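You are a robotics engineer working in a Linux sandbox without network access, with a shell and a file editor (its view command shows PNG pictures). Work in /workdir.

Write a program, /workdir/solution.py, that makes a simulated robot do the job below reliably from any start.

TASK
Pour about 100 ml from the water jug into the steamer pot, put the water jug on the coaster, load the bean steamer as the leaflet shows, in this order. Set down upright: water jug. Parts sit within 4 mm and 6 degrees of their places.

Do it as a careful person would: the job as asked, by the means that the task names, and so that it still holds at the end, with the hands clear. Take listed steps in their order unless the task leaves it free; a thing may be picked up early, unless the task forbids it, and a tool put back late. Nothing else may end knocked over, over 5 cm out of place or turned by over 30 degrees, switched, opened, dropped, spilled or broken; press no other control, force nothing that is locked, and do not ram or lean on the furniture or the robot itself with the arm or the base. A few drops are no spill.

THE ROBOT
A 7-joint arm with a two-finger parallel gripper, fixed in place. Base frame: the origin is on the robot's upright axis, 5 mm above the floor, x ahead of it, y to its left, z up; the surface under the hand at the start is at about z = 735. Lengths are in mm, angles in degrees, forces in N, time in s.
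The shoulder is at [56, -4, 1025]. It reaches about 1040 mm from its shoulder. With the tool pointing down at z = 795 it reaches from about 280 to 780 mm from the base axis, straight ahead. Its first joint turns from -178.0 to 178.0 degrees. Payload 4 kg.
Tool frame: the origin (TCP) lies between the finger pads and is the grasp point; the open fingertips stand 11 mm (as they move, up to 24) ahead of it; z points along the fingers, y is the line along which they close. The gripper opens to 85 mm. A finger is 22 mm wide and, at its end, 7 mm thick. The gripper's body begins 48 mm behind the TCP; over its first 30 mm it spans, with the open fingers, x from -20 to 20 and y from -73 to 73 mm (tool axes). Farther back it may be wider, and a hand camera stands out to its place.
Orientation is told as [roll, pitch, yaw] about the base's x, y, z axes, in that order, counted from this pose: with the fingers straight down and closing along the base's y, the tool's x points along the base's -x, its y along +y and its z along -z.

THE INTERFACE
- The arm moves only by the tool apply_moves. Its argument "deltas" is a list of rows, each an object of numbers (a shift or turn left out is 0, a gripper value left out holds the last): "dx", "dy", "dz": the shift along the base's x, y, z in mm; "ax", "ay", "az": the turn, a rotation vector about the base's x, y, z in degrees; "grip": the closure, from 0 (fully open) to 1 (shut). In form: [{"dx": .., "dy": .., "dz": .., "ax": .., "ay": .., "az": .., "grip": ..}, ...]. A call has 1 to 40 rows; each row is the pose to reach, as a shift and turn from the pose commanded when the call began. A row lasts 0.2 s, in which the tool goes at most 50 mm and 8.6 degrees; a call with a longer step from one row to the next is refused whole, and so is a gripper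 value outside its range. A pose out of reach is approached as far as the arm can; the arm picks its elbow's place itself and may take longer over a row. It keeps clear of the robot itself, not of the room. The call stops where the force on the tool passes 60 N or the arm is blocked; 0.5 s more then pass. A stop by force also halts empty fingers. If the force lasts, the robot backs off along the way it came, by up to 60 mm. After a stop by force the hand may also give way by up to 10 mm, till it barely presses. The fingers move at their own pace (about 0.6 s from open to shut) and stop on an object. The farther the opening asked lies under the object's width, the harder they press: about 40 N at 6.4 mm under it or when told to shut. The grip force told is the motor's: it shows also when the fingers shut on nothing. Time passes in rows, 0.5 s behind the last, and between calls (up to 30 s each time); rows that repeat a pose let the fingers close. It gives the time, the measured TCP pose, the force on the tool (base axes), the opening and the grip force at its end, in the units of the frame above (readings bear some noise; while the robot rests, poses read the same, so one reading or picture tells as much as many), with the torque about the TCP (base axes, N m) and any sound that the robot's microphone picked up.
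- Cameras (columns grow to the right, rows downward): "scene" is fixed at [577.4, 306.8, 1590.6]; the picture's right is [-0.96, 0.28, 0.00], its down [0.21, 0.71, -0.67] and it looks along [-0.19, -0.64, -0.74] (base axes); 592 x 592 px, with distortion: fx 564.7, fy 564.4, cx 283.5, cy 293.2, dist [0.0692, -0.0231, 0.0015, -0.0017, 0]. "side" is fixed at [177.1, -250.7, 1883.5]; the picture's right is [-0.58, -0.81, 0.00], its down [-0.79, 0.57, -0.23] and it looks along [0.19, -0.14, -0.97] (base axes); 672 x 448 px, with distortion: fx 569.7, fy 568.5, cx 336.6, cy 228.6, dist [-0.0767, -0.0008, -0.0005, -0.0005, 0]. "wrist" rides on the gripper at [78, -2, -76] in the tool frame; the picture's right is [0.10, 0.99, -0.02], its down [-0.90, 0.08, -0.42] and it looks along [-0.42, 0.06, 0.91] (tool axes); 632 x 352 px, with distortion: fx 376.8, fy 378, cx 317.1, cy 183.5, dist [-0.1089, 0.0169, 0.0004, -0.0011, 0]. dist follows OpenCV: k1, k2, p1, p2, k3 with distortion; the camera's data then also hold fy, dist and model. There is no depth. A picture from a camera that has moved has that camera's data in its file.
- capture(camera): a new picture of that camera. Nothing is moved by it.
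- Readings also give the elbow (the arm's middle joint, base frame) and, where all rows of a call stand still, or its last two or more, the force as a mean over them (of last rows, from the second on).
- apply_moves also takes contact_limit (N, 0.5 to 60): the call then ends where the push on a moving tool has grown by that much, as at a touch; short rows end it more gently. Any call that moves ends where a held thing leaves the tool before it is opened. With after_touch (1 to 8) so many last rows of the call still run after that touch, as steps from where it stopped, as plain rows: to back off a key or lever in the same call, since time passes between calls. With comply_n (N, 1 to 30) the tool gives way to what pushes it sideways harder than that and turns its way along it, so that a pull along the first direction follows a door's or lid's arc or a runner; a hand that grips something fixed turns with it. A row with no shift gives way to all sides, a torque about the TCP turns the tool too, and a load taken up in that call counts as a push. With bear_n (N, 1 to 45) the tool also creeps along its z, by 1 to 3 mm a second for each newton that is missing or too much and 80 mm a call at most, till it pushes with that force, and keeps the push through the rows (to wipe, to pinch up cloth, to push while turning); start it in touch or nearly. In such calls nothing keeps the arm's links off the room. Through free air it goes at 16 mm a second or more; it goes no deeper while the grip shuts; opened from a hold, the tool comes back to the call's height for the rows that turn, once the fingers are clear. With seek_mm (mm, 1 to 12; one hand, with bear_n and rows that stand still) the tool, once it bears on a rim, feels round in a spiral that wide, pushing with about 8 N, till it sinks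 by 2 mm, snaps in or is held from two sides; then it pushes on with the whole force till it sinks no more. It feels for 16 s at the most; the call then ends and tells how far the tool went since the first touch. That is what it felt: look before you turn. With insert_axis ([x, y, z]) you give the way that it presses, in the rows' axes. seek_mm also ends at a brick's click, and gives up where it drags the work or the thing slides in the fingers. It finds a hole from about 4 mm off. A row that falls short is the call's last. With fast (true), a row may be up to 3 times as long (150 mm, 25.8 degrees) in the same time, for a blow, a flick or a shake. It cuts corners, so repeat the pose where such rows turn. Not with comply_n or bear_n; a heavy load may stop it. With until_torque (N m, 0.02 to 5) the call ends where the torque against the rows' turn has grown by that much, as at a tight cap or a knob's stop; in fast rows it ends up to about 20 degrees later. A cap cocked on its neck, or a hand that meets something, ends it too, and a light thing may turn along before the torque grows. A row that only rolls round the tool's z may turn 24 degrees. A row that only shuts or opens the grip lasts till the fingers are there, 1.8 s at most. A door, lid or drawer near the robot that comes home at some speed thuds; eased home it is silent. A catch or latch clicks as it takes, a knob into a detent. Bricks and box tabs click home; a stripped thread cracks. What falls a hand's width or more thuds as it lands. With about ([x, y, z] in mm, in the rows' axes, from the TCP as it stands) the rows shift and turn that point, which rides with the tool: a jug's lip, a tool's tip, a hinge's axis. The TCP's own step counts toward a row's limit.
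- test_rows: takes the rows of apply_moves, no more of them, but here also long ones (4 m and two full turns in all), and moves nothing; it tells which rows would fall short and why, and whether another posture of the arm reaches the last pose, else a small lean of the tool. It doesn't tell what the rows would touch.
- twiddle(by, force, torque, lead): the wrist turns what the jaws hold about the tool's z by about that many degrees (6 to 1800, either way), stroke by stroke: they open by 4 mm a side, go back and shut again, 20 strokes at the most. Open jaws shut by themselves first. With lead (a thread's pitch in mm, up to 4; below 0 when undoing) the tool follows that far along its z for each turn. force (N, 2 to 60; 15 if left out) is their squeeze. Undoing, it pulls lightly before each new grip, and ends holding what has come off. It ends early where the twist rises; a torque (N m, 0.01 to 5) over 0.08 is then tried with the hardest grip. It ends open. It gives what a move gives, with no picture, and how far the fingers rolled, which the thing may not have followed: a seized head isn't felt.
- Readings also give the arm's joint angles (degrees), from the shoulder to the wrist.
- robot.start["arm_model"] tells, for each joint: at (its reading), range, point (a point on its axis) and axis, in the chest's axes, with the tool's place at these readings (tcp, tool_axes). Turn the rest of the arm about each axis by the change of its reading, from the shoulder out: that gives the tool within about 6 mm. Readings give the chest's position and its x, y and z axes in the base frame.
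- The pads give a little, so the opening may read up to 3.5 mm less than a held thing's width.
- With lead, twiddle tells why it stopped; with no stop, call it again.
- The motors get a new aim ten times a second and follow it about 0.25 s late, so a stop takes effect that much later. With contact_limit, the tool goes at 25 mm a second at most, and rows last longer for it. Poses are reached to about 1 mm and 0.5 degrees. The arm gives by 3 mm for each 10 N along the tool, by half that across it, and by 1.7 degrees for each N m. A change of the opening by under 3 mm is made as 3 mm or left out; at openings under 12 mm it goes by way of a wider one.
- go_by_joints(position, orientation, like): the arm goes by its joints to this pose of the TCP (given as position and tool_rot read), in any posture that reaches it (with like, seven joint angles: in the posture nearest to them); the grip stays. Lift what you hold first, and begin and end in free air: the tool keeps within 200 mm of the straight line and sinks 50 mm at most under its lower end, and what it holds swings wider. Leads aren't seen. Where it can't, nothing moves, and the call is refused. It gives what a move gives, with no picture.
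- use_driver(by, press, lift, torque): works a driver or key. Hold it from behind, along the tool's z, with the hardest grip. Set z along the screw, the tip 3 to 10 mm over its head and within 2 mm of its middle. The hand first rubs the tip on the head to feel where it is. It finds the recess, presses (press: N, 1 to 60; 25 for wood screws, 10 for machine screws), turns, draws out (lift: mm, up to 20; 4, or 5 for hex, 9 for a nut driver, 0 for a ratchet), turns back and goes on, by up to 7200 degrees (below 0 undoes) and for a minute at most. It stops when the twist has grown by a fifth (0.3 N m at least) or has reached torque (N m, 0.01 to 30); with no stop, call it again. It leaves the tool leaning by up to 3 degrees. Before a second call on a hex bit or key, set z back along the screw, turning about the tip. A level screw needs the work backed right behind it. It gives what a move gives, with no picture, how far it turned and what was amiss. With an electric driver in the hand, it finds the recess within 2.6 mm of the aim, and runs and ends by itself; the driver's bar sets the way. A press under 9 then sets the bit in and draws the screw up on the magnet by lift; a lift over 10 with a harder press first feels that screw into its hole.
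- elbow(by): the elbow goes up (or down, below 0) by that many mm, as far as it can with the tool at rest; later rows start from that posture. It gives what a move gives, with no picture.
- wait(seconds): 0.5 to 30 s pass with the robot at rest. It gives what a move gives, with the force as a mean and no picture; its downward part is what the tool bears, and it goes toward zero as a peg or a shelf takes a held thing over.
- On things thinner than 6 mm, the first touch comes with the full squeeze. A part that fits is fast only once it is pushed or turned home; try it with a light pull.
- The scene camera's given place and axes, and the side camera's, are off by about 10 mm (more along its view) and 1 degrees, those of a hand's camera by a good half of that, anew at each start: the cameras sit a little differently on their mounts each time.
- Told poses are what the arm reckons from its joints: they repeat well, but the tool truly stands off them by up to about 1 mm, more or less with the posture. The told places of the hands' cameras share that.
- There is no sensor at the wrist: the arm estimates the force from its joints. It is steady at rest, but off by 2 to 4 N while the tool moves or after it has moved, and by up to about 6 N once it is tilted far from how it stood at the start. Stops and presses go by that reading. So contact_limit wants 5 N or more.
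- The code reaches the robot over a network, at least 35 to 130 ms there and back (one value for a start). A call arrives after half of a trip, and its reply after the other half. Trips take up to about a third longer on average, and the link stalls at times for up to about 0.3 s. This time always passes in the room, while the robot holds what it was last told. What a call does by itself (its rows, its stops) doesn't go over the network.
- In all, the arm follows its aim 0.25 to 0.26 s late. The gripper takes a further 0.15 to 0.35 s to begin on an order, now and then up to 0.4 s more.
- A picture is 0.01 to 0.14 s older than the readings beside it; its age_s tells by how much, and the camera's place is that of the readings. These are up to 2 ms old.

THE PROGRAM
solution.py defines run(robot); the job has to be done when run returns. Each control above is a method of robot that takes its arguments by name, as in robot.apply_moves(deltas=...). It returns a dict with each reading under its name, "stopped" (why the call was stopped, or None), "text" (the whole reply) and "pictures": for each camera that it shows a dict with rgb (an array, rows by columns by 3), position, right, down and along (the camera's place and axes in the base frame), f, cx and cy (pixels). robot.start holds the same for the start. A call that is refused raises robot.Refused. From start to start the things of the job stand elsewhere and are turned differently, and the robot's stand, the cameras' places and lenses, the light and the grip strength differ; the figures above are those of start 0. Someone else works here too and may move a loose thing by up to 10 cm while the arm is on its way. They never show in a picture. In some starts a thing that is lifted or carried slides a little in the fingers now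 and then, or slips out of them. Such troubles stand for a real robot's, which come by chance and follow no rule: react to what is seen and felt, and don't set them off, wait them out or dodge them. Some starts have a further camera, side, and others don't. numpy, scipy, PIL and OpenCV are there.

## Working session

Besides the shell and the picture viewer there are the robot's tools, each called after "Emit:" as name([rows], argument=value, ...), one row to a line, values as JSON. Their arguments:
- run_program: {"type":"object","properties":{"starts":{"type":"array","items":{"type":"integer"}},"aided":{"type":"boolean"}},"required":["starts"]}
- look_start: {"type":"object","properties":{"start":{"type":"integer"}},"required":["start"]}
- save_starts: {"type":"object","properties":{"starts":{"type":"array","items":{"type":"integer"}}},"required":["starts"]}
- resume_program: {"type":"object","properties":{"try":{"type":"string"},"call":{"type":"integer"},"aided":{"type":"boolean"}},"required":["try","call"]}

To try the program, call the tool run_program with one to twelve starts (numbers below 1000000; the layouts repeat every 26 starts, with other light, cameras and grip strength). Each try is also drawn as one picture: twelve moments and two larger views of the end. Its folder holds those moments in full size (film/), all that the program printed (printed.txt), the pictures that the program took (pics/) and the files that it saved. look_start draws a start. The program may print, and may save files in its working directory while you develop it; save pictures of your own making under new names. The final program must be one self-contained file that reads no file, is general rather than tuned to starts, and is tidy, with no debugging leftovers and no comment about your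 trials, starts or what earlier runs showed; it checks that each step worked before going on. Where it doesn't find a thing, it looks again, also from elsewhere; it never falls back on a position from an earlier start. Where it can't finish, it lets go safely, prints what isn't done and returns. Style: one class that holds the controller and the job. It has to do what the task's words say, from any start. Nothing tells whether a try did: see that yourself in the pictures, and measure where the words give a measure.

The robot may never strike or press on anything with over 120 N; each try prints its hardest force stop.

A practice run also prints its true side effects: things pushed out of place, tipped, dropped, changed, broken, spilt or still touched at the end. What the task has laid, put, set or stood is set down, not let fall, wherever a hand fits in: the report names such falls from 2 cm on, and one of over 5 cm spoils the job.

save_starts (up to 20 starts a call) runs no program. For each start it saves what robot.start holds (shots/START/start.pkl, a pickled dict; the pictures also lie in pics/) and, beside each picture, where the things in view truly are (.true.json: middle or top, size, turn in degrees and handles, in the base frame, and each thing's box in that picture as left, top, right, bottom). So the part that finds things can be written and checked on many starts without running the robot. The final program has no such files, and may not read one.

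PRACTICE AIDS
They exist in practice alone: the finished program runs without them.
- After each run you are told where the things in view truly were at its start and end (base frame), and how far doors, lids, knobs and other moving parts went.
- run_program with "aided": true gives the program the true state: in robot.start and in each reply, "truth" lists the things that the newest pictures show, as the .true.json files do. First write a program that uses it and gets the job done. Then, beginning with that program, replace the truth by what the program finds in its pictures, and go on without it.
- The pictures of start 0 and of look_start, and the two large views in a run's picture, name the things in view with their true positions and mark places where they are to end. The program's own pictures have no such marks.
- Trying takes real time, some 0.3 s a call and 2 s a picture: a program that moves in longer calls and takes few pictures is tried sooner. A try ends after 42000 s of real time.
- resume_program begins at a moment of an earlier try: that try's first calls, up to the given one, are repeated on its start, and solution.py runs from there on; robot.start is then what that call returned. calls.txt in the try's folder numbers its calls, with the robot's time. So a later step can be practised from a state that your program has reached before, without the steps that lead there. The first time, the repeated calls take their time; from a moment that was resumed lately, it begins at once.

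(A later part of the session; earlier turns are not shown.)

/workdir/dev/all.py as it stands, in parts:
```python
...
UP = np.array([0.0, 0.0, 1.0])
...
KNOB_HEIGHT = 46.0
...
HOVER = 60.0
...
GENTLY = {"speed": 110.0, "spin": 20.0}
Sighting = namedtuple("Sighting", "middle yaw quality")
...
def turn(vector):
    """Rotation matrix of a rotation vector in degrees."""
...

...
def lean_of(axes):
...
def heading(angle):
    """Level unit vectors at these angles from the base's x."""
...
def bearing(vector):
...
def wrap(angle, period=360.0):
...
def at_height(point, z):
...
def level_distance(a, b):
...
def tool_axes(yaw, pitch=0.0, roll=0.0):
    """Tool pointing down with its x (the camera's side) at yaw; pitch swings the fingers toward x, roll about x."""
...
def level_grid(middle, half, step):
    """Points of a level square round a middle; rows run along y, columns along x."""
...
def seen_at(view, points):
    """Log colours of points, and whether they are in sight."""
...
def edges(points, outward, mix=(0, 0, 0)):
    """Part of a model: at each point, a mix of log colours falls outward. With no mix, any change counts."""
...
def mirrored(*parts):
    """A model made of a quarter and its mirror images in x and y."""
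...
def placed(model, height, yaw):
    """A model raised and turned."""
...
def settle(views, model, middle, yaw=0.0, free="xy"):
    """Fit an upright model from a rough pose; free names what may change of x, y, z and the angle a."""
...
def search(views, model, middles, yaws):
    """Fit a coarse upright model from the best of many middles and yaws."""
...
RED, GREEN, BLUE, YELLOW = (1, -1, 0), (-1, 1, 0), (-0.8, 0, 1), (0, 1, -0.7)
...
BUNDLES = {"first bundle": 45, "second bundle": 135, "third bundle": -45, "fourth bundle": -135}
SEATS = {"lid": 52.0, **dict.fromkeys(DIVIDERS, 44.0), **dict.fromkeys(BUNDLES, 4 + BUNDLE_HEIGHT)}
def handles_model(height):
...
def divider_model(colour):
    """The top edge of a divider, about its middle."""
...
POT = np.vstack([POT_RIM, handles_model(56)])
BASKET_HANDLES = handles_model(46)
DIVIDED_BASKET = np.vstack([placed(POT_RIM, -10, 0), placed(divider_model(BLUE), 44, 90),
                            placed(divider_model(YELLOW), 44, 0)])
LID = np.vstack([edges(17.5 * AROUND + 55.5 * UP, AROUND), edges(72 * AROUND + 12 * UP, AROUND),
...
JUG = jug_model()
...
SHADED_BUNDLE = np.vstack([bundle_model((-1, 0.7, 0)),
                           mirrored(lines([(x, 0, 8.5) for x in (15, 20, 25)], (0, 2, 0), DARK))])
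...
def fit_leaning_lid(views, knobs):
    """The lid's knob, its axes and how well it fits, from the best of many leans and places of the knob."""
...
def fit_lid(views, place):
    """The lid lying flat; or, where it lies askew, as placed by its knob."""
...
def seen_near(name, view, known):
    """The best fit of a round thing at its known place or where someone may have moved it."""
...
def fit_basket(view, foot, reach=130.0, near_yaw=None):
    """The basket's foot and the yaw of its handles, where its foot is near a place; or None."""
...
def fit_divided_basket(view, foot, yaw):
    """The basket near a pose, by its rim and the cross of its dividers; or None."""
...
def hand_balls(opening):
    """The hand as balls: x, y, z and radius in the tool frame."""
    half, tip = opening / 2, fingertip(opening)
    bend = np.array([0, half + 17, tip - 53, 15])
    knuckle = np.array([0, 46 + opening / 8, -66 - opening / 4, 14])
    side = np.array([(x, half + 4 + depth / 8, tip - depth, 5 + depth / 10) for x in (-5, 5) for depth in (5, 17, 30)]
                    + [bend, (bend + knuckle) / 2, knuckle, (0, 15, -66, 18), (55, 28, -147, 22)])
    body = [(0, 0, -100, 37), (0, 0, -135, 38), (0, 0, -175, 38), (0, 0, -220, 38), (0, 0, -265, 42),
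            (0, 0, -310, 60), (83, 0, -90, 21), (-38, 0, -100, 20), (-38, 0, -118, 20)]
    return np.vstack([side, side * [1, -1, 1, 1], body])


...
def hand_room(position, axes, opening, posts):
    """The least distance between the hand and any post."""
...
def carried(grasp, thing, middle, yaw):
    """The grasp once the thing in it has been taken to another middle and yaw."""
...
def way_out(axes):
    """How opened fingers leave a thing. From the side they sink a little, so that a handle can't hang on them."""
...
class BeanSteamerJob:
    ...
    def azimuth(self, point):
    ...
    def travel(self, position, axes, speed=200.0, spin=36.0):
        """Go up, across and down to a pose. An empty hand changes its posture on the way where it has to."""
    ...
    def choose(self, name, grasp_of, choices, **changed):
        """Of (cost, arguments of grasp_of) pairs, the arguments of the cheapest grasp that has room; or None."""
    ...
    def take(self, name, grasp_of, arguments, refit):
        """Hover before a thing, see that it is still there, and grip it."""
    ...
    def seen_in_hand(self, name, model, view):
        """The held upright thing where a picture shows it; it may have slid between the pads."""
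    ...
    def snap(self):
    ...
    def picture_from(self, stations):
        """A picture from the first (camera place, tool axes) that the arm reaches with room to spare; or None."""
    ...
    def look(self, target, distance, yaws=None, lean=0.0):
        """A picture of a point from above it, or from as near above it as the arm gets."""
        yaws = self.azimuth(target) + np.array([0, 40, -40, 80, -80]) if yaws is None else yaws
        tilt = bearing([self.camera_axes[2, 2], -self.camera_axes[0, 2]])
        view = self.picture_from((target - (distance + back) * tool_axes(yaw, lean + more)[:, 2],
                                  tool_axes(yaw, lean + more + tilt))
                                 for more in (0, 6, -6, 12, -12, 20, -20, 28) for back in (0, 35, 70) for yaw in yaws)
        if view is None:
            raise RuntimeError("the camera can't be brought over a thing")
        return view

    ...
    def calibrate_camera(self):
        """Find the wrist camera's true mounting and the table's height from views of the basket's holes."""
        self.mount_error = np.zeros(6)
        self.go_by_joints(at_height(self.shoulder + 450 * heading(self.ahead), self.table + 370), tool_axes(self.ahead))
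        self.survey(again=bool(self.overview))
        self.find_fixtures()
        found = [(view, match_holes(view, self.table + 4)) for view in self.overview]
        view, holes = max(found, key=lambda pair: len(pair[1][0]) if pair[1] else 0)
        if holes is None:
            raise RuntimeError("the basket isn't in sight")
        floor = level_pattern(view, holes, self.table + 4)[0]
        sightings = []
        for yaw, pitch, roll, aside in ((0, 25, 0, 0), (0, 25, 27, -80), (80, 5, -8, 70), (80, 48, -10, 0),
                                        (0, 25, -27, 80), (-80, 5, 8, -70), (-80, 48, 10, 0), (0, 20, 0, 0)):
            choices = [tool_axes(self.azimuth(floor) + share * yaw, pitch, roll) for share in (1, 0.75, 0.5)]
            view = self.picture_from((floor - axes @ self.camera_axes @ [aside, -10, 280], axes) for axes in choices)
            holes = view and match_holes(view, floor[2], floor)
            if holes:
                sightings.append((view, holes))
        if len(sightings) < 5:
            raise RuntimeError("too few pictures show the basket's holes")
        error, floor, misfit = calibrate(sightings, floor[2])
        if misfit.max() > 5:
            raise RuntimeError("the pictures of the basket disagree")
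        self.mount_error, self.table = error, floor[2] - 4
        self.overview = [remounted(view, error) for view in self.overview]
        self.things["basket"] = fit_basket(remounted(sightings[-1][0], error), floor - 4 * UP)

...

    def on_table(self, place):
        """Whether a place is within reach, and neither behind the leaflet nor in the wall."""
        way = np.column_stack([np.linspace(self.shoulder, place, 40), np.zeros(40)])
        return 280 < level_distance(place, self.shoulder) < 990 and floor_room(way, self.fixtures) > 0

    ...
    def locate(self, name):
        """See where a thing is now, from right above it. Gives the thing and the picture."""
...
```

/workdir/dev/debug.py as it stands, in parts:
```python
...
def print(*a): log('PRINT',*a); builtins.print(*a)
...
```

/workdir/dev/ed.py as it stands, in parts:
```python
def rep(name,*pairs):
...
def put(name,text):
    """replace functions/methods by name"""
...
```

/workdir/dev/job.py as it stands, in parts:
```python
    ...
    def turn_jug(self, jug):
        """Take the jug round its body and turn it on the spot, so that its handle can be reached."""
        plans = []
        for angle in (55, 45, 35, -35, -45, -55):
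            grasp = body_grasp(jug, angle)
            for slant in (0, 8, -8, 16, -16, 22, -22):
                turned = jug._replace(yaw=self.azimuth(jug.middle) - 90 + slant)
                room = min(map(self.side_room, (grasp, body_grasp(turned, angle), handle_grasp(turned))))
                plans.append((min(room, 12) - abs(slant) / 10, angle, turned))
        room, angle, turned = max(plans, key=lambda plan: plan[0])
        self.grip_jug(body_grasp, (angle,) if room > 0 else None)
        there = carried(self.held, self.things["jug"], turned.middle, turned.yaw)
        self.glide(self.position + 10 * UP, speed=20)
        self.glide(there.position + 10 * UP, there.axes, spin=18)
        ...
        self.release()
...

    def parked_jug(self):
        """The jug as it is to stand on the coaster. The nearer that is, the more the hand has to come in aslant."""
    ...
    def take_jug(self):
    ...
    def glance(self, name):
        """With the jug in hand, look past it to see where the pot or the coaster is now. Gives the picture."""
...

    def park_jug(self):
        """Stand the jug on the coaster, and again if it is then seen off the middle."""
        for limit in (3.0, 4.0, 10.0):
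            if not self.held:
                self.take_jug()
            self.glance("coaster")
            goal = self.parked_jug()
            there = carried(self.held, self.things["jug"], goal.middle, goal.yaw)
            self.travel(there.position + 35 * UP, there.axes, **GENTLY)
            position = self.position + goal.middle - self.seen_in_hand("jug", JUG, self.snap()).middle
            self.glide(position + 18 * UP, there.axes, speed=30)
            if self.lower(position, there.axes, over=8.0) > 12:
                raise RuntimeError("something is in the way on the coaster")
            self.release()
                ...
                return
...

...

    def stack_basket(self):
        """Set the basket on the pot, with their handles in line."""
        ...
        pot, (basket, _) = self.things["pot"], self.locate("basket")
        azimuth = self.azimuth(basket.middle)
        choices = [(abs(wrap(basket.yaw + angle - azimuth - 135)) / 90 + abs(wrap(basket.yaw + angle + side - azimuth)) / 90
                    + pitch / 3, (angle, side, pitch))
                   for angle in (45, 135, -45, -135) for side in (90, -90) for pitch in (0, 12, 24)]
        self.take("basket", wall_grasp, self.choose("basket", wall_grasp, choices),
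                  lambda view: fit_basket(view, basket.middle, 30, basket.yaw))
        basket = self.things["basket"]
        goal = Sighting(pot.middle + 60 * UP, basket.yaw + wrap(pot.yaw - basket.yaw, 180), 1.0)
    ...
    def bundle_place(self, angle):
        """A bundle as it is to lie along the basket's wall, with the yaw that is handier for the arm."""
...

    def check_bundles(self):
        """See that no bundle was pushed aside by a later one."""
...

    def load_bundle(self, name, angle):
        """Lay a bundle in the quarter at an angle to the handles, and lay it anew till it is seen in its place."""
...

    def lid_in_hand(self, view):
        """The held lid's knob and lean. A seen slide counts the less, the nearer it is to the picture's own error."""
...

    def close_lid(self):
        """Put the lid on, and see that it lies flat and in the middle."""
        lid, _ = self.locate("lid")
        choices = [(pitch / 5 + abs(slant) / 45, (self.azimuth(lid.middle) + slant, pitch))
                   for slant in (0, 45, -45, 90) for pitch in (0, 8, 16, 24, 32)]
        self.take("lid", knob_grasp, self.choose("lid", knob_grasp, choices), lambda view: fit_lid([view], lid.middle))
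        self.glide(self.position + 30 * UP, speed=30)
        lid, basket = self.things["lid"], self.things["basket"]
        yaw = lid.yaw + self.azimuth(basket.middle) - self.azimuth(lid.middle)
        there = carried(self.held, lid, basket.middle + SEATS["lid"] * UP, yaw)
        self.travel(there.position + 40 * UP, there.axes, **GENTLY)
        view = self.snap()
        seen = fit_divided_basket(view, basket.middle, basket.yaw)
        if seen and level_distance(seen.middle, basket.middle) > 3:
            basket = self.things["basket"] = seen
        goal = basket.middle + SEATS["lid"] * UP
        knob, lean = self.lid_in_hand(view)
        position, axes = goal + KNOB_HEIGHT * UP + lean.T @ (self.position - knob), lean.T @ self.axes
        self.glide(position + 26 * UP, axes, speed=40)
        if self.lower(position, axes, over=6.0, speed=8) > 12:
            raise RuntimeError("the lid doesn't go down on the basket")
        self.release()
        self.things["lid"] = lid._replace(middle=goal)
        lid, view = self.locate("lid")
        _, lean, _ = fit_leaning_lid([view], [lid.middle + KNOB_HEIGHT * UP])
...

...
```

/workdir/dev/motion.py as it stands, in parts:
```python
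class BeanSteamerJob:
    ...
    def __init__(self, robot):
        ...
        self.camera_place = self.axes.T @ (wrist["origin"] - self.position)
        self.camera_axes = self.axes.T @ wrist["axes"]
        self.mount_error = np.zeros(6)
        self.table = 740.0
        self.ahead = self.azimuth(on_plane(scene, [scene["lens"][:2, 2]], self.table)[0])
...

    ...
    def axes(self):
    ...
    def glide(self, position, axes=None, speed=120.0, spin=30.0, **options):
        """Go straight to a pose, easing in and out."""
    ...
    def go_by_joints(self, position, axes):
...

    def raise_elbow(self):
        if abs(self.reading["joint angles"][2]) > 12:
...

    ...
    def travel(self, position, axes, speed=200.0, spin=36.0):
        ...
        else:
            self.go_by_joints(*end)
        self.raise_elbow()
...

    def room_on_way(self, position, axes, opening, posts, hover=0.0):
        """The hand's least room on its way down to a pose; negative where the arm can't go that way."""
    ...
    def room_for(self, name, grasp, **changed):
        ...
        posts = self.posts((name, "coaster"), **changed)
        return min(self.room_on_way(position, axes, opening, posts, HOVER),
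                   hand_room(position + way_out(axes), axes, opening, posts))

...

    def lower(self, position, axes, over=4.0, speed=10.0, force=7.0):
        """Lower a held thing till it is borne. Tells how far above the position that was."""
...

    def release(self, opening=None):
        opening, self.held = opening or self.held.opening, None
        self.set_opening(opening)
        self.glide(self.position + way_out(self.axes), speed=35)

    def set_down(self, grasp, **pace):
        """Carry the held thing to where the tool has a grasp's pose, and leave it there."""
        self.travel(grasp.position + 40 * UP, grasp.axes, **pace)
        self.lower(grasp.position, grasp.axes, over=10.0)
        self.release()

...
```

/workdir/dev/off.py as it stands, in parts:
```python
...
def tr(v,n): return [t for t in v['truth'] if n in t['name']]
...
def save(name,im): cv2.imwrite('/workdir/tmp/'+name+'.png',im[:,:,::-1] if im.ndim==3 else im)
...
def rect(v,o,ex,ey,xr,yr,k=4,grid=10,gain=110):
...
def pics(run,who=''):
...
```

```bash
cd /workdir && cat dev/ed.py && cat > tmp/e.py <<'E'
exec(open('dev/ed.py').read())
put('grasps','''def way_out(axes, opening):
    """How opened fingers leave a thing. From a handle they go level and sink a little, so that it can't hang on them."""
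    if axes[2, 2] > -0.5 and opening < 40:
        return -42 * heading(bearing(axes[:, 2])) - 4 * UP
    return -HOVER * axes[:, 2]
''')
rep('grasps','(-38, 0, -100, 20), (-38, 0, -118, 20)]','(-38, 0, -100, 20), (-38, 0, -118, 20), (-47, 0, -90, 12)]')
rep('motion','''        return min(self.room_on_way(position, axes, opening, posts, HOVER),
                   hand_room(position + way_out(axes), axes, opening, posts))''','''        way = np.linspace(position, position + way_out(axes, opening), 6)
        return min(self.room_on_way(position, axes, opening, posts, HOVER),
                   *(hand_room(point, axes, opening, posts) for point in way[1:]))''',
'''        self.glide(self.position + way_out(self.axes), speed=35)

    def set_down''','''        self.withdraw()

    def set_down''',
'''                self.glide(self.position + way_out(self.axes), speed=35)''','''                self.withdraw()''',
'''    def release(self''','''    def withdraw(self):
        self.glide(self.position + way_out(self.axes, self.opening), speed=35)

    def release(self''',
'''    def raise_elbow(self):''','''    def go_home(self):
        self.go_by_joints(at_height(self.shoulder + 450 * heading(self.ahead), self.table + 370), tool_axes(self.ahead))

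    def change_posture(self, position, axes):
        try:
            self.go_by_joints(position, axes)
        except self.robot.Refused:
            self.glide(self.position + 60 * UP)
            self.go_home()
            self.go_by_joints(position, axes)

    def raise_elbow(self):''',
'''            self.go_by_joints(*end)''','''            self.change_posture(*end)''',
'''over=4.0, speed=10.0''','''over=9.0, speed=10.0''',
'''self.lower(grasp.position, grasp.axes, over=10.0)''','''self.lower(grasp.position, grasp.axes)''',
'''        self.camera_axes = self.axes.T @ wrist["axes"]
''','''        self.camera_axes = self.axes.T @ wrist["axes"]
        self.camera_tilt = bearing([self.camera_axes[2, 2], -self.camera_axes[0, 2]])
''')
rep('looks','''        self.go_by_joints(at_height(self.shoulder + 450 * heading(self.ahead), self.table + 370), tool_axes(self.ahead))
''','''        self.go_home()
''','''        tilt = bearing([self.camera_axes[2, 2], -self.camera_axes[0, 2]])
''','','lean + more + tilt','lean + more + self.camera_tilt',
'''    def on_table(self''','''    def twist_of_basket(self):
        """By how much the basket is turned on the pot, from a slanting picture of the handles on one side."""
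        middle, yaw, _ = self.things["basket"]
        for outward in (yaw, yaw + 180):
            swing = turn(28 * heading(outward + 90))
            camera = middle + 100 * heading(outward) + 250 * swing @ UP
            view = self.picture_from((camera, swing @ tool_axes(outward + angle, self.camera_tilt))
                                     for angle in (0, 45, -45, 90, -90, 180))
            if view:
                upper, lower = (search([view], HANDLE, [middle + height * UP], outward + np.arange(-25, 26))
                                for height in (46, -4))
                if min(upper.quality, lower.quality) > 0.2:
                    return upper.yaw - lower.yaw
        raise RuntimeError("the handles aren't in sight")

    def on_table(self''')
E
python3 tmp/e.py; grep -n "self.lower(" dev/job.py dev/motion.py
```

```text
def rep(name,*pairs):
    p=f'/workdir/dev/{name}.py';s=open(p).read()
    for a,b in zip(pairs[::2],pairs[1::2]):
        assert s.count(a)==1,(name,s.count(a),a);s=s.replace(a,b)
    open(p,'w').write(s)
def put(name,text):
    """replace functions/methods by name"""
    import re
    p=f'/workdir/dev/{name}.py';s=open(p).read()
    m=re.match(r'\n*( *)def (\w+)',text);ind,fn=m.groups()
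    a=s.index(f'\n{ind}def {fn}(')+1
    e=re.search(r'\n\n+ {0,%d}[^ \n]'%len(ind),s[a:]);b=a+e.start() if e else len(s.rstrip('\n'))
    open(p,'w').write(s[:a]+text.strip('\n')+s[b:])
dev/job.py:97:        self.lower(there.position, there.axes, speed=6)
dev/job.py:196:            if self.lower(position, there.axes, over=8.0) > 12:
dev/job.py:236:        if abs(self.lower(there.position, there.axes, over=7.0)) > 5:
dev/job.py:250:        height = self.lower(position, axes, speed=14, force=10.0)
dev/job.py:272:            if self.lower(there.position, there.axes, over=6.0, speed=14, force=8.0) < 24:
dev/job.py:327:            if self.lower(position, axes, speed=15, force=6.0) < 10:
dev/job.py:393:        if self.lower(position, axes, over=6.0, speed=8) > 12:
dev/motion.py:279:        self.lower(grasp.position, grasp.axes)
dev/motion.py:290:                self.lower(at_height(self.position, self.held.position[2]), self.axes, speed=20)
```

```bash
cd /workdir && cat > tmp/e.py <<'E'
exec(open('dev/ed.py').read())
rep('looks','''                upper, lower = (search([view], HANDLE, [middle + height * UP], outward + np.arange(-25, 26))
                                for height in (46, -4))
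                if min(upper.quality, lower.quality) > 0.2:
                    return upper.yaw - lower.yaw
''','''                fits = [search([view], HANDLE, [middle + height * UP], outward + np.arange(-25, 26))
                        for height in (46, -4)]
                upper, lower = (bearing(fit.middle + 100 * heading(fit.yaw) - middle) for fit in fits)
                if min(fit.quality for fit in fits) > 0.2:
                    return wrap(upper - lower)
''')
rep('things','''BASKET_HANDLES = handles_model(46)
''','''BASKET_HANDLES = handles_model(46)
HANDLE = np.split(handles_model(0), 2)[0]
''')
rep('job','if room > 0 else None','if room > 1 else None',
 'self.lower(there.position, there.axes, over=7.0)','self.lower(there.position, there.axes)',
 '''self.lower(position, axes, speed=15, force=6.0) < 10:
                self.release(29.0)''','''self.lower(position, axes, over=0.0, speed=15, force=6.0) < 10:
                self.release(27.5)''',
 'self.lower(position, axes, over=6.0, speed=8)','self.lower(position, axes, speed=8)')
put('job','''    def park_jug(self):
        """Stand the jug on the coaster, and again if it is then seen off the middle."""
        for limit in (3.0, 4.0, 10.0):
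            if self.held:
                self.stand_jug()
            jug, view = self.locate("jug")
            known = self.things["coaster"].middle
            coaster = seen_near("coaster", view, known)
            if level_distance(jug.middle, known) < limit and level_distance(coaster.middle, known) < 12:
                return
            self.take_jug()
        raise RuntimeError("the jug isn't in the middle of the coaster")
''')
rep('job','''    def park_jug(self):''','''    def stand_jug(self):
        self.glance("coaster")
        goal = self.parked_jug()
        there = carried(self.held, self.things["jug"], goal.middle, goal.yaw)
        self.travel(there.position + 35 * UP, there.axes, **GENTLY)
        position = self.position + goal.middle - self.seen_in_hand("jug", JUG, self.snap()).middle
        self.glide(position + 18 * UP, there.axes, speed=30)
        if self.lower(position, there.axes) > 12:
            raise RuntimeError("something is in the way on the coaster")
        self.release()
        self.things["jug"] = goal

    def park_jug(self):''',
'''    def stack_basket(self):''','''    def grip_basket(self, refit):
        """Grip the basket's wall between the handles and the guides."""
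        basket = self.things["basket"]
        twist = basket.yaw - self.azimuth(basket.middle)
        choices = [((abs(wrap(twist + angle - 135)) + abs(wrap(twist + angle + side))) / 90 + pitch / 3,
                    (angle, side, pitch))
                   for angle in (45, 135, -45, -135) for side in (90, -90) for pitch in (0, 12, 24)]
        self.take("basket", wall_grasp, self.choose("basket", wall_grasp, choices), refit)

    def stack_basket(self):''',
'''        azimuth = self.azimuth(basket.middle)
        choices = [(abs(wrap(basket.yaw + angle - azimuth - 135)) / 90 + abs(wrap(basket.yaw + angle + side - azimuth)) / 90
                    + pitch / 3, (angle, side, pitch))
                   for angle in (45, 135, -45, -135) for side in (90, -90) for pitch in (0, 12, 24)]
        self.take("basket", wall_grasp, self.choose("basket", wall_grasp, choices),
                  lambda view: fit_basket(view, basket.middle, 30, basket.yaw))
''','''        self.grip_basket(partial(fit_basket, foot=basket.middle, reach=30, near_yaw=basket.yaw))
''')
s=open('dev/job.py').read()
a=s.index('    def check_bundles');b=s.index('    def load_bundle')
s=s[:a]+s[b:]
open('dev/job.py','w').write(s)
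rep('job','''    def lid_in_hand(self''','''    def strayed_bundles(self, view, limit):
        """The bundles that a picture doesn't show within so many millimetres of their places."""
        goals = {name: self.bundle_place(angle) for name, angle in BUNDLES.items()}
        fits = {name: settle([view], SHADED_BUNDLE, goal.middle, goal.yaw, "xya") for name, goal in goals.items()}
        return [name for name, fit in fits.items()
                if fit.quality < 0.2 or level_distance(fit.middle, goals[name].middle) > limit
                or abs(fit.yaw - goals[name].yaw) > 1.5 * limit]

    def turn_basket(self, angle):
        """Ease the loaded basket up and turn it on the pot."""
        basket = self.things["basket"]
        self.grip_basket(partial(confirmed, model=DIVIDED_BASKET, thing=basket))
        there = carried(self.held, basket, basket.middle, basket.yaw + angle)
        self.glide(self.position + 3 * UP, speed=6)
        self.glide(there.position + 3 * UP, there.axes, spin=4)
        self.lower(there.position, there.axes, over=1.0, speed=5)
        self.release()
        self.things["basket"] = basket._replace(yaw=basket.yaw + angle)
        self.things.update({name: self.bundle_place(quarter) for name, quarter in BUNDLES.items()})

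    def check_load(self):
        """See that the handles are still in line and the bundles in their places, and put right what isn't."""
        for _ in range(4):
            strayed = self.strayed_bundles(self.locate("basket")[1], 3.0)
            twist = self.twist_of_basket()
            if abs(twist) > 3.5:
                self.turn_basket(-twist)
            elif strayed:
                for name in strayed:
                    self.load_bundle(name, BUNDLES[name])
            else:
                return

    # ------------------------------------------------------------ the lid

    def take_lid(self):
        lid, _ = self.locate("lid")
        choices = [(pitch / 5 + abs(slant) / 45, (self.azimuth(lid.middle) + slant, pitch))
                   for slant in (0, 45, -45, 90) for pitch in (0, 8, 16, 24, 32)]
        self.take("lid", knob_grasp, self.choose("lid", knob_grasp, choices), lambda view: fit_lid([view], lid.middle))
        self.glide(self.position + 30 * UP, speed=30)

    def lid_carried_to(self, middle):
        lid = self.things["lid"]
        return carried(self.held, lid, middle, lid.yaw + self.azimuth(middle) - self.azimuth(lid.middle))

    def lid_in_hand(self''')
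put('job','''    def close_lid(self):
        """Put the lid on, and see that it lies flat and in the middle. Gives the picture."""
        self.take_lid()
        basket = self.things["basket"]
        there = self.lid_carried_to(basket.middle + SEATS["lid"] * UP)
        self.travel(there.position + 40 * UP, there.axes, **GENTLY)
        view = self.snap()
        seen = fit_divided_basket(view, basket.middle, basket.yaw)
        if seen and level_distance(seen.middle, basket.middle) > 3:
            basket = self.things["basket"] = seen
        goal = basket.middle + SEATS["lid"] * UP
        knob, lean = self.lid_in_hand(view)
        position, axes = goal + KNOB_HEIGHT * UP + lean.T @ (self.position - knob), lean.T @ self.axes
        self.glide(position + 26 * UP, axes, speed=40)
        if self.lower(position, axes, speed=8) > 12:
            raise RuntimeError("the lid doesn't go down on the basket")
        self.release()
        self.things["lid"] = Sighting(goal, 0.0, 1.0)
        lid, view = self.locate("lid")
        _, lean, _ = fit_leaning_lid([view], [lid.middle + KNOB_HEIGHT * UP])
        if lean_of(lean) > 1.8 or level_distance(lid.middle, goal) > 6:
            raise RuntimeError("the lid sits askew")
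        return view
''')
E
python3 tmp/e.py
cat > tmp/t.py <<'E'
exec(open('/workdir/dev/off.py').read())
ims=[]
for run in sorted(glob.glob('runs/02[1-4]*')):
    try: V=pics(run[5:],'close_lid/locate')
    except Exception as e: continue
    if len(V)<2: continue
    v=V[-1];b0=v['things']['basket'];b=fit_divided_basket(v,b0.middle,b0.yaw)
    B=tr(v,'basket')
    if b is None: print(run,'no basket');continue
    o=[run[5:],f'q{b.quality:.2f}']
    if B: o+=[f"e{level_distance(b.middle,B[0]['centre']):.1f}/{wrap(b.yaw-B[0]['yaw'],90):.1f}"]
    for a in BUNDLES.values():
        g=b.middle+49.5*heading(b.yaw+a)+15.3*UP;f=settle([v],SHADED_BUNDLE,g,b.yaw+a+90,'xya')
        T=[t for t in tr(v,'bundle') if level_distance(t['centre'],g)<20]
        tt=''
        if T and B:
            c=np.array(B[0]['centre']);aa=B[0]['yaw']+45+90*np.floor((bearing(T[0]['centre']-c)-B[0]['yaw'])/90);tt=f"({level_distance(T[0]['centre'],c+49.5*heading(aa)):.1f})"
        o.append(f"| q{f.quality:.2f} {level_distance(f.middle,g):.1f}{tt}/{f.yaw-b.yaw-a-90:.0f}")
    print(*o)
    ims.append(rect(v,b.middle+15*UP,X,Y,(-100,100),(-100,100),2,0))
save('a',np.vstack([np.hstack(ims[-3:]),np.hstack(ims[-6:-3])]))
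E
python3 tmp/t.py
```

```text
runs/023_start90 no basket
runs/024_start105 no basket
runs/024_start107 no basket
runs/024_start108 no basket
runs/024_start109 no basket
runs/024_start110 no basket
runs/024_start111 no basket
runs/024_start114 no basket
runs/024_start115 no basket
runs/024_start116 no basket
runs/024_start117 no basket
runs/024_start118 no basketTraceback (most recent call last):
  File "/workdir/tmp/t.py", line 21, in <module>
    save('a',np.vstack([np.hstack(ims[-3:]),np.hstack(ims[-6:-3])]))
                        ~~~~~~~~~^^^^^^^^^^
    return _nx.concatenate(arrs, 1, dtype=dtype, casting=casting)
           ~~~~~~~~~~~~~~~^^^^^^^^^^^^^^^^^^^^^^^^^^^^^^^^^^^^^^^
ValueError: need at least one array to concatenate
```

```bash
cd /workdir && cat > tmp/t.py <<'E'
exec(open('/workdir/dev/off.py').read())
ims=[]
for run in sorted(glob.glob('runs/02[1-4]*')):
    try: V=pics(run[5:],'close_lid/locate')
    except Exception as e: continue
    if len(V)<2: continue
    v=V[-1];b=v['things']['basket']
    ims.append(rect(v,b.middle+15*UP,X,Y,(-110,110),(-110,110),1.6,0))
save('a',np.vstack([np.hstack(ims[i:i+4]) for i in (0,4,8)]))
E
python3 tmp/t.py
```

```text
(no output)
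```

View /workdir/tmp/a.png

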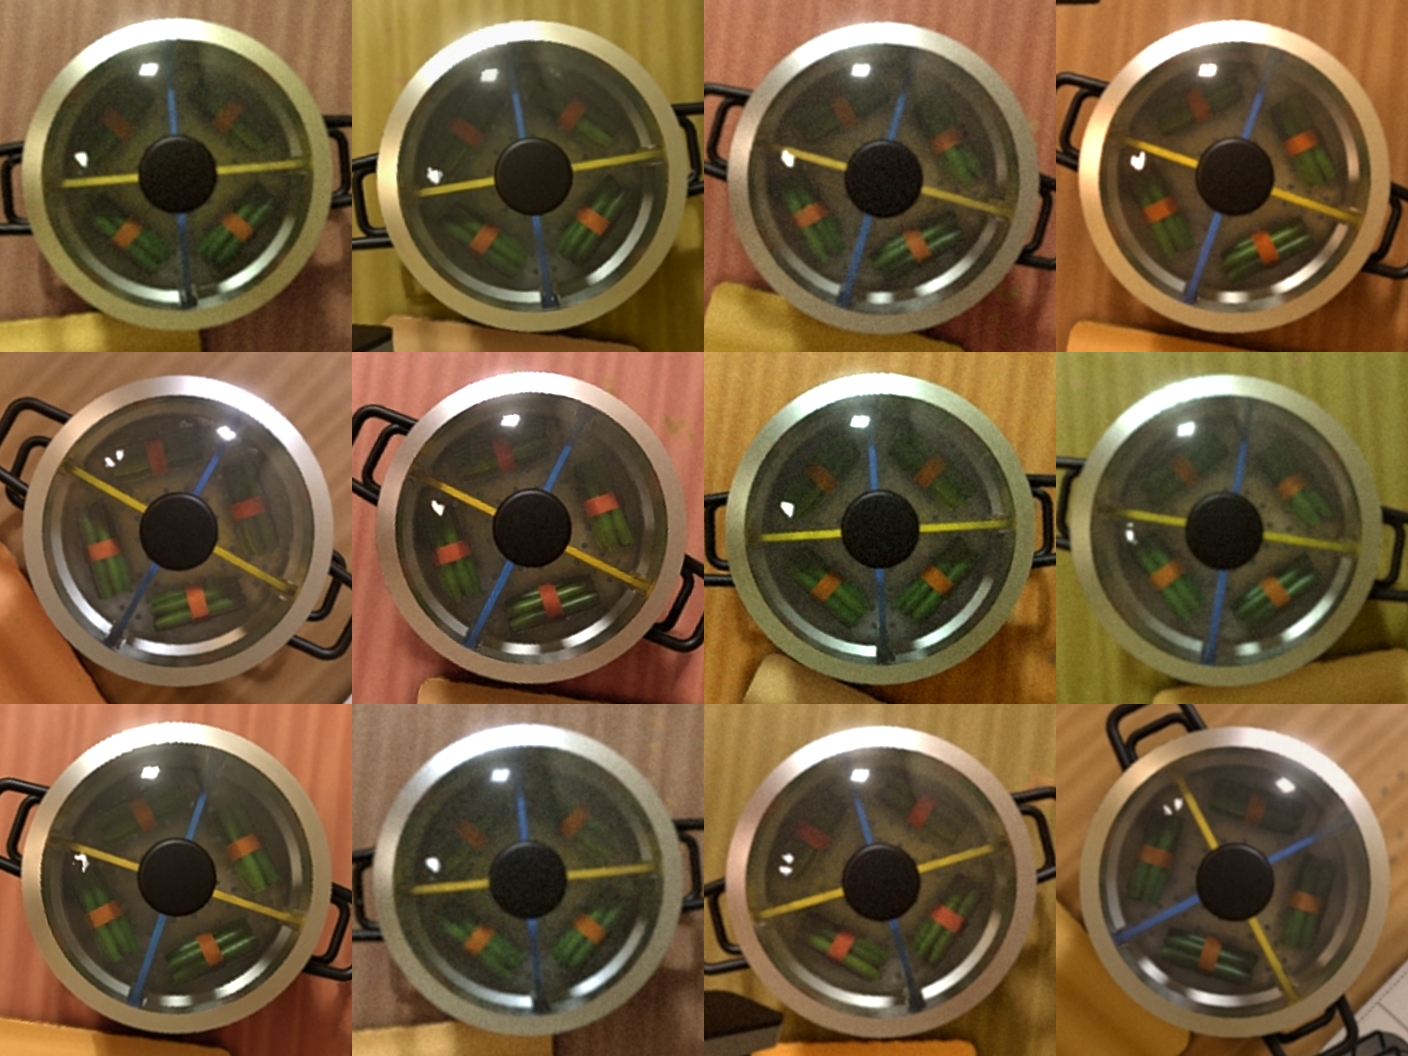

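```bash
cd /workdir && cat > tmp/t.py <<'E'
exec(open('/workdir/dev/off.py').read())
CROSS=np.vstack([placed(divider_model(BLUE), 44, 90),placed(divider_model(YELLOW), 44, 0)])
BAND=mirrored(edges([(5.2, y, np.sqrt(144 - y * y)) for y in np.arange(0.5, 10)], (1.8, 0, 0), RED),edges([(x, 11.6, 1) for x in np.arange(0.25,4,0.5)], (0,2.0, 0), RED))
for run in sorted(glob.glob('runs/02[1-4]*')):
    try: V=pics(run[5:],'close_lid/locate')
    except Exception as e: continue
    if len(V)<2: continue
    v=V[-1];b0=v['things']['basket'];b=settle([v],CROSS,b0.middle,b0.yaw,'xya')
    B=tr(v,'basket')
    for M,free in ((SHADED_BUNDLE,'xya'),(BAND,'xy')):
      o=[run[-3:],f'q{b.quality:.2f}']
      if B: o+=[f"e{level_distance(b.middle,B[0]['centre']):.1f}/{wrap(b.yaw-B[0]['yaw'],90):.1f} mv{level_distance(b.middle,b0.middle):.1f}/{b.yaw-b0.yaw:.1f}"]
      for a in BUNDLES.values():
        g=b.middle+49.5*heading(b.yaw+a)+15.3*UP;f=settle([v],M,g,b.yaw+a+90,free)
        T=[t for t in tr(v,'bundle') if level_distance(t['centre'],g)<20]
        tt=''
        if T and B:
            c=np.array(B[0]['centre']);aa=B[0]['yaw']+45+90*np.floor((bearing(T[0]['centre']-c)-B[0]['yaw'])/90);tt=f"({level_distance(T[0]['centre'],c+49.5*heading(aa)):.1f})"
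        o.append(f"| {f.quality:.2f} {level_distance(f.middle,g):.1f}{tt}/{f.yaw-b.yaw-a-90:.0f}")
      print(*o)
E
python3 tmp/t.py
```

```text
t90 q0.22 e0.1/-0.3 mv1.0/-0.1 | 0.20 1.4(1.6)/-0 | 0.17 0.4(1.6)/3 | 0.30 0.2(1.2)/0 | 0.28 1.7(0.9)/0
t90 q0.22 e0.1/-0.3 mv1.0/-0.1 | 0.37 0.3(1.6)/-0 | 0.36 0.2(1.6)/0 | 0.52 0.8(1.2)/0 | 0.49 1.5(0.9)/0
105 q0.24 e0.8/0.5 mv1.4/-0.1 | 0.21 1.1(1.1)/0 | 0.16 1.9(1.1)/1 | 0.31 0.8(1.0)/-0 | 0.28 1.3(1.1)/0
105 q0.24 e0.8/0.5 mv1.4/-0.1 | 0.43 2.7(1.1)/0 | 0.40 2.6(1.1)/0 | 0.56 0.4(1.0)/0 | 0.52 1.5(1.1)/0
107 q0.24 e0.5/0.1 mv0.6/-0.4 | 0.27 0.7(1.7)/0 | 0.33 0.4(1.2)/0 | 0.19 1.4(0.3)/-0 | 0.23 0.8(1.0)/1
107 q0.24 e0.5/0.1 mv0.6/-0.4 | 0.49 0.2(1.7)/0 | 0.50 1.0(1.2)/0 | 0.33 2.9(0.3)/0 | 0.37 2.4(1.0)/0
108 q0.30 e0.8/-0.2 mv0.8/-0.1 | 0.29 0.8(1.7)/-0 | 0.36 0.6(1.7)/0 | 0.21 2.4(1.5)/1 | 0.28 0.8(0.6)/1
108 q0.30 e0.8/-0.2 mv0.8/-0.1 | 0.52 1.2(1.7)/0 | 0.57 1.3(1.7)/0 | 0.37 0.8(1.5)/0 | 0.48 1.2(0.6)/0
109 q0.22 e0.9/-0.5 mv0.1/-0.1 | 0.30 2.0(0.9)/1 | 0.32 1.3(1.7)/-0 | 0.19 1.5(0.9)/-1 | 0.22 1.6(1.7)/1
109 q0.22 e0.9/-0.5 mv0.1/-0.1 | 0.52 2.2(0.9)/-0 | 0.55 1.5(1.7)/-0 | 0.42 3.1(0.9)/0 | 0.46 3.2(1.7)/0
110 q0.32 e0.5/-0.3 mv0.9/-0.4 | 0.30 1.1(1.6)/1 | 0.35 1.7(1.1)/-0 | 0.20 1.4(1.6)/2 | 0.27 0.4(0.2)/2
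110 q0.32 e0.5/-0.3 mv0.9/-0.4 | 0.56 1.1(1.6)/0 | 0.57 2.8(1.1)/0 | 0.40 1.6(1.6)/0 | 0.55 0.8(0.2)/0
111 q0.23 e1.7/1.0 mv2.3/2.5 | 0.24 1.4(1.5)/-0 | 0.20 2.1(1.2)/-1 | 0.37 2.2(1.1)/-2 | 0.35 2.9(0.8)/1
111 q0.23 e1.7/1.0 mv2.3/2.5 | 0.44 0.5(1.5)/-0 | 0.41 2.4(1.2)/0 | 0.56 2.7(1.1)/0 | 0.52 3.8(0.8)/0
114 q0.28 e0.7/-0.0 mv1.9/-0.4 | 0.32 1.3(1.1)/0 | 0.32 1.1(0.1)/0 | 0.20 1.6(2.0)/2 | 0.23 0.8(1.5)/1
114 q0.28 e0.7/-0.0 mv1.9/-0.4 | 0.49 1.6(1.1)/0 | 0.50 1.7(0.1)/0 | 0.33 3.0(2.0)/0 | 0.36 2.2(1.5)/0
115 q0.29 e2.0/0.4 mv1.0/-0.6 | 0.30 1.2(0.6)/0 | 0.33 1.0(0.6)/-0 | 0.19 1.3(1.5)/2 | 0.28 0.2(1.6)/1
115 q0.29 e2.0/0.4 mv1.0/-0.6 | 0.51 1.5(0.6)/-0 | 0.53 1.8(0.6)/-0 | 0.38 3.2(1.5)/0 | 0.48 1.7(1.6)/0
116 q0.21 e0.9/-0.5 mv0.9/0.1 | 0.16 2.6(1.2)/2 | 0.16 3.8(1.9)/-1 | 0.28 0.5(0.6)/2 | 0.27 0.9(0.5)/-1
116 q0.21 e0.9/-0.5 mv0.9/0.1 | 0.39 3.2(1.2)/0 | 0.36 4.2(1.9)/0 | 0.51 0.4(0.6)/0 | 0.47 0.8(0.5)/0
117 q0.23 e0.8/0.1 mv0.4/0.5 | 0.18 2.6(2.6)/-3 | 0.16 3.0(5.1)/0 | 0.31 1.6(1.3)/-4 | 0.29 2.7(2.5)/0
117 q0.23 e0.8/0.1 mv0.4/0.5 | 0.43 1.7(2.6)/0 | 0.40 3.7(5.1)/0 | 0.56 2.0(1.3)/0 | 0.53 2.8(2.5)/0
118 q0.29 e0.5/0.4 mv0.6/-0.7 | 0.27 1.2(1.0)/2 | 0.33 1.3(1.6)/1 | 0.20 1.4(2.2)/1 | 0.26 1.2(1.6)/1
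118 q0.29 e0.5/0.4 mv0.6/-0.7 | 0.44 0.3(1.0)/0 | 0.48 1.7(1.6)/0 | 0.30 2.6(2.2)/0 | 0.39 2.2(1.6)/0
```

```bash
cd /workdir && awk '/===== 12/,0' runs/024_start117/log.txt | dev/f 170 | grep -v -E "travel/|picture_from/set" | head -50
```

```text
===== 12 put on the lid call 408
#412 PIC72 close_lid/locate/inspect_round/look/picture_from/snap
 = inspect_round lid (<[665.7 263.9 737.4] 0.0 q0.71>, view) err [-0.3 -0.1 -0.6] -18.0 tilt 0
 = choose lid (23.55, 0) 
#413 take/set_opening t 736.6 [638.4, 259.8, 910.5] [-0.4, 29.5, -156.6] F [0.4, 0.7, 0.7] w 55.2 0.1 
#417 PIC73 close_lid/take/snap
#418 take/glide t 743.2 [665.4, 263.9, 840.5] [0.1, 0.0, -156.4] F [-0.8, 0.3, 1.0] w 55.2 0.1 
#419 feel/glide t 746.6 [666.0, 263.1, 795.6] [0.1, 0.0, -156.4] F [-0.2, -0.6, 0.5] w 55.2 0.0 
#420 take/set_opening t 748.4 [666.4, 263.4, 796.3] [-0.4, -0.1, -156.4] F [0.5, -0.6, 3.7] w 35.6 23.8 
 = take lid None <[665.6 263.4 737.4] 0.0 q0.72>err [-0.4 -0.6 -0.6] -18.0 tilt 0
#421 close_lid/glide t 750.4 [666.3, 262.7, 826.0] [-0.4, -0.1, -156.4] F [-0.2, -0.6, -1.5] w 35.6 24.2 
#425 PIC74 close_lid/snap
 = INHAND lid [ 0.7 0.7 -0.7] tilt 0
 = close_lid fit_divided_basket <[ 648.8 -141.1 797.4] 15.5 q0.38> 
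 = lid_in_hand lean_of 0.23 
 = lid_in_hand ([ 649.8 -141.3 934.7], R[0. 0. 0.]) 
#426 close_lid/glide t 761.1 [650.2, -140.9, 934.6] [-0.3, 0.0, 166.7] F [0.0, 1.4, -1.1] w 35.6 23.4 
#427 feel/glide t 766.3 [650.3, -142.6, 906.0] [-0.4, 0.4, 166.7] F [-0.9, 1.2, 4.7] w 35.6 23.6 
 = lower -2.30 
#428 release/set_opening t 768.3 [650.3, -142.7, 906.0] [-0.5, 0.4, 166.7] F [0.5, 0.8, -0.1] w 55.6 0.1 
#429 release/glide t 771.0 [649.5, -142.7, 962.1] [-0.4, 0.4, 166.7] F [0.3, -0.2, 0.7] w 55.6 0.1 
#432 PIC75 close_lid/locate/inspect_round/look/picture_from/snap
 = inspect_round lid (<[ 649.9 -142.5 849.4] 0.0 q0.71>, view) err [-0.1 -0.5 -1.6] 11.0 tilt 0
 = close_lid lean_of 0.07 
PRINT The water is poured, the jug is on the coaster and the steamer is loaded.
```

```bash
cd /workdir && cat > tmp/t.py <<'E'
exec(open('/workdir/dev/off.py').read())
def shift_between(before, after, middle, half, mix):
    a,b = [(seen_at(view, level_grid(middle, size, 0.5))[0] @ np.array(mix)).astype(np.float32) for view, size in ((before, half), (after, half + 12))]
    _,q,_,p = cv2.minMaxLoc(cv2.matchTemplate(b, a, cv2.TM_CCOEFF_NORMED))
    return np.array(p) * 0.5 - 12,q
for run in sorted(glob.glob('runs/0[12][0-9]*')):
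    try: A=pics(run[5:],'close_lid/locate|check_bundles/locate/inspect_basket')
    except Exception as e: continue
    V=[v for v in A if 'close' in v['name']];U=[v for v in A if 'check' in v['name']]
    if len(V)<2 or not U: continue
    v=V[-1];u=U[-1];b=v['things']['basket']
    B,B0=tr(v,'basket')[0],tr(u,'basket')[0]
    s,q=shift_between(u,v,b.middle+44*UP,60,(0.5,0.5,-1))
    o=[run[-3:],f'{s} q{q:.2f}',np.subtract(B['centre'],B0['centre'])[:2]]
    for a in BUNDLES.values():
        g=b.middle+49.5*heading(b.yaw+a)+15.3*UP
        s,q=shift_between(u,v,g+8*UP,16,RED)
        T=[[t for t in tr(w,'bundle') if level_distance(t['centre'],g)<20] for w in (u,v)]
        o.append(f"| {q:.1f} {s}{np.subtract(T[1][0]['centre'],T[0][0]['centre'])[:2].astype(int) if T[0] and T[1] else ''}")
    print(re.sub(' +',' ',' '.join(map(str,o))))
E
python3 tmp/t.py
```

```text
t15 [ 0. -1.] q0.85 [0. 0.] | 1.0 [0.5 0. ][0 0] | 0.9 [0. 0.][0 0] | 0.9 [ 0.5 -1.5][0 0] | 0.9 [0. 0.][0 0]
t26 [ 1.5 -1. ] q0.73 [ 1. -1.] | 0.9 [ 1. -0.5][ 1 -1] | 1.0 [1.5 0. ][1 0] | 0.9 [ 0. -0.5][ 0 -1] | 0.9 [0.5 1. ][1 2]
t27 [-0.5 0. ] q0.74 [0. 0.] | 0.9 [-0.5 -0.5][0 0] | 0.9 [0. 0.][0 0] | 1.0 [-0.5 0. ][0 0] | 1.0 [-0.5 0. ][0 0]
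t30 [ 0.5 -0.5] q0.77 [1. 0.] | 0.9 [0.5 0. ][0 0] | 0.9 [0. 0.5][0 0] | 0.9 [ 0.5 -1. ][0 0] | 0.9 [0.5 0. ][0 0]
t31 [3.5 1. ] q0.73 [3. 0.] | 1.0 [5.5 3. ][5 3] | 1.0 [3.5 2. ][3 2] | 0.9 [3.5 1.5][3 2] | 0.9 [1.5 0. ][2 1]
t32 [0.5 0. ] q0.74 [-1. 0.] | 0.9 [0. 0.5][0 1] | 0.9 [0. 1.5][1 0] | 0.9 [ 1. -1.5][0 0] | 0.9 [0. 0.5][1 1]
t35 [0.5 0. ] q0.74 [ 1. -1.] | 0.9 [ 0.5 -0.5][ 0 -1] | 1.0 [0.5 0. ][1 0] | 0.9 [-0.5 -1. ][-1 0] | 0.9 [-0.5 -0.5][0 0]
t36 [ 0. -0.5] q0.76 [0. 0.] | 1.0 [-0.5 0. ][0 0] | 0.9 [-0.5 0.5][0 0] | 0.9 [ 0.5 -1. ][0 0] | 0.9 [-1. -0.5][0 0]
t28 [0.5 1. ] q0.78 [0. 1.] | 1.0 [1. 0.5][0 1] | 1.0 [2.5 0. ][3 0] | 0.9 [0.5 0. ][0 1] | 0.9 [0. 0.5][1 0]
t29 [ 0. -0.5] q0.78 [0. 0.] | 1.0 [0. 0.][0 0] | 0.9 [-0.5 0.5][0 0] | 0.9 [ 0.5 -1. ][0 0] | 0.9 [-1. -0.5][0 0]
t33 [ 0. -0.5] q0.79 [0. 0.] | 0.9 [ 0. -0.5][0 0] | 0.9 [ 0.5 -1. ][0 0] | 0.9 [0. 0.][0 0] | 0.9 [0.5 0. ][0 0]
t39 [ 0. -0.5] q0.85 [0. 0.] | 0.9 [ 0. -0.5][0 0] | 0.9 [ 0. -0.5][0 0] | 1.0 [0. 0.][0 0] | 0.9 [0. 0.][0 0]
t40 [-0.5 -0.5] q0.79 [0. 0.] | 1.0 [0. 0.][0 0] | 0.9 [0. 0.5][0 0] | 0.9 [-1. -1.5][0 0] | 0.9 [-0.5 0. ][0 0]
t53 [ 0. -0.5] q0.77 [0. 0.] | 0.9 [-0.5 -0.5][0 0] | 0.9 [ 0. -0.5][0 0] | 1.0 [0. 0.][0 0] | 1.0 [0. 0.5][0 0]
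t62 [ 0.5 -0.5] q0.81 [0. 0.] | 1.0 [0. 0.][0 0] | 1.0 [0. 0.5][0 0] | 0.9 [ 0.5 -0.5][0 0] | 0.9 [0. 0.][0 0]
t34 [-0.5 -0.5] q0.81 [0. 0.] | 0.9 [-0.5 -1. ][0 0] | 0.9 [ 0. -0.5][0 0] | 1.0 [-0.5 0. ][0 0] | 1.0 [0. 0.5][0 1]
t37 [ 0.5 -0.5] q0.78 [0. 0.] | 1.0 [0.5 0. ][0 0] | 0.9 [0. 0.5][0 0] | 0.9 [ 0.5 -1.5][0 0] | 0.9 [-0.5 -0.5][1 0]
t55 [ 0.5 -1.5] q0.69 [-1. -1.] | 1.0 [ 1. -3.5][ 0 -4] | 1.0 [1. 1.][1 1] | 0.9 [ 0. -1.][ 0 -1] | 0.9 [-0.5 1.5][0 2]
t56 [ 0.5 -0.5] q0.77 [1. 0.] | 0.9 [0.5 0. ][0 0] | 0.9 [0.5 0.5][0 0] | 0.9 [ 1.5 -1.5][1 0] | 0.9 [0.5 0. ][1 0]
t58 [ 0. -1.] q0.78 [0. 0.] | 0.9 [-0.5 0. ][0 0] | 0.9 [-0.5 0.5][0 0] | 0.9 [ 0.5 -1.5][0 0] | 0.9 [0. 0.5][0 0]
t78 [-0.5 0.5] q0.78 [ 0. -1.] | 1.0 [0. 0.5][0 1] | 1.0 [-0.5 0.5][0 0] | 0.9 [0.5 0. ][0 0] | 0.9 [0.5 1. ][2 1]
t80 [-1. 0.5] q0.80 [0. 0.] | 0.9 [-0.5 0. ][-1 0] | 0.9 [-0.5 0.5][0 0] | 0.9 [-0.5 -1. ][0 0] | 0.9 [-1. 0.][0 0]
t85 [0. 0.] q0.79 [0. 0.] | 0.9 [0.5 0. ][0 0] | 0.9 [ 0.5 -0.5][0 0] | 1.0 [0. 0.5][0 0] | 1.0 [0.5 0.5][0 0]
t86 [ 0. -0.5] q0.79 [0. 0.] | 0.9 [-0.5 -0.5][0 0] | 0.9 [0.5 0. ][0 0] | 1.0 [0.5 0. ][1 0] | 1.0 [0.5 0.5][0 0]Traceback (most recent call last):
  File "/workdir/tmp/t.py", line 12, in <module>
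    B,B0=tr(v,'basket')[0],tr(u,'basket')[0]
                           ~~~~~~~~~~~~~~^^^
IndexError: list index out of range
```

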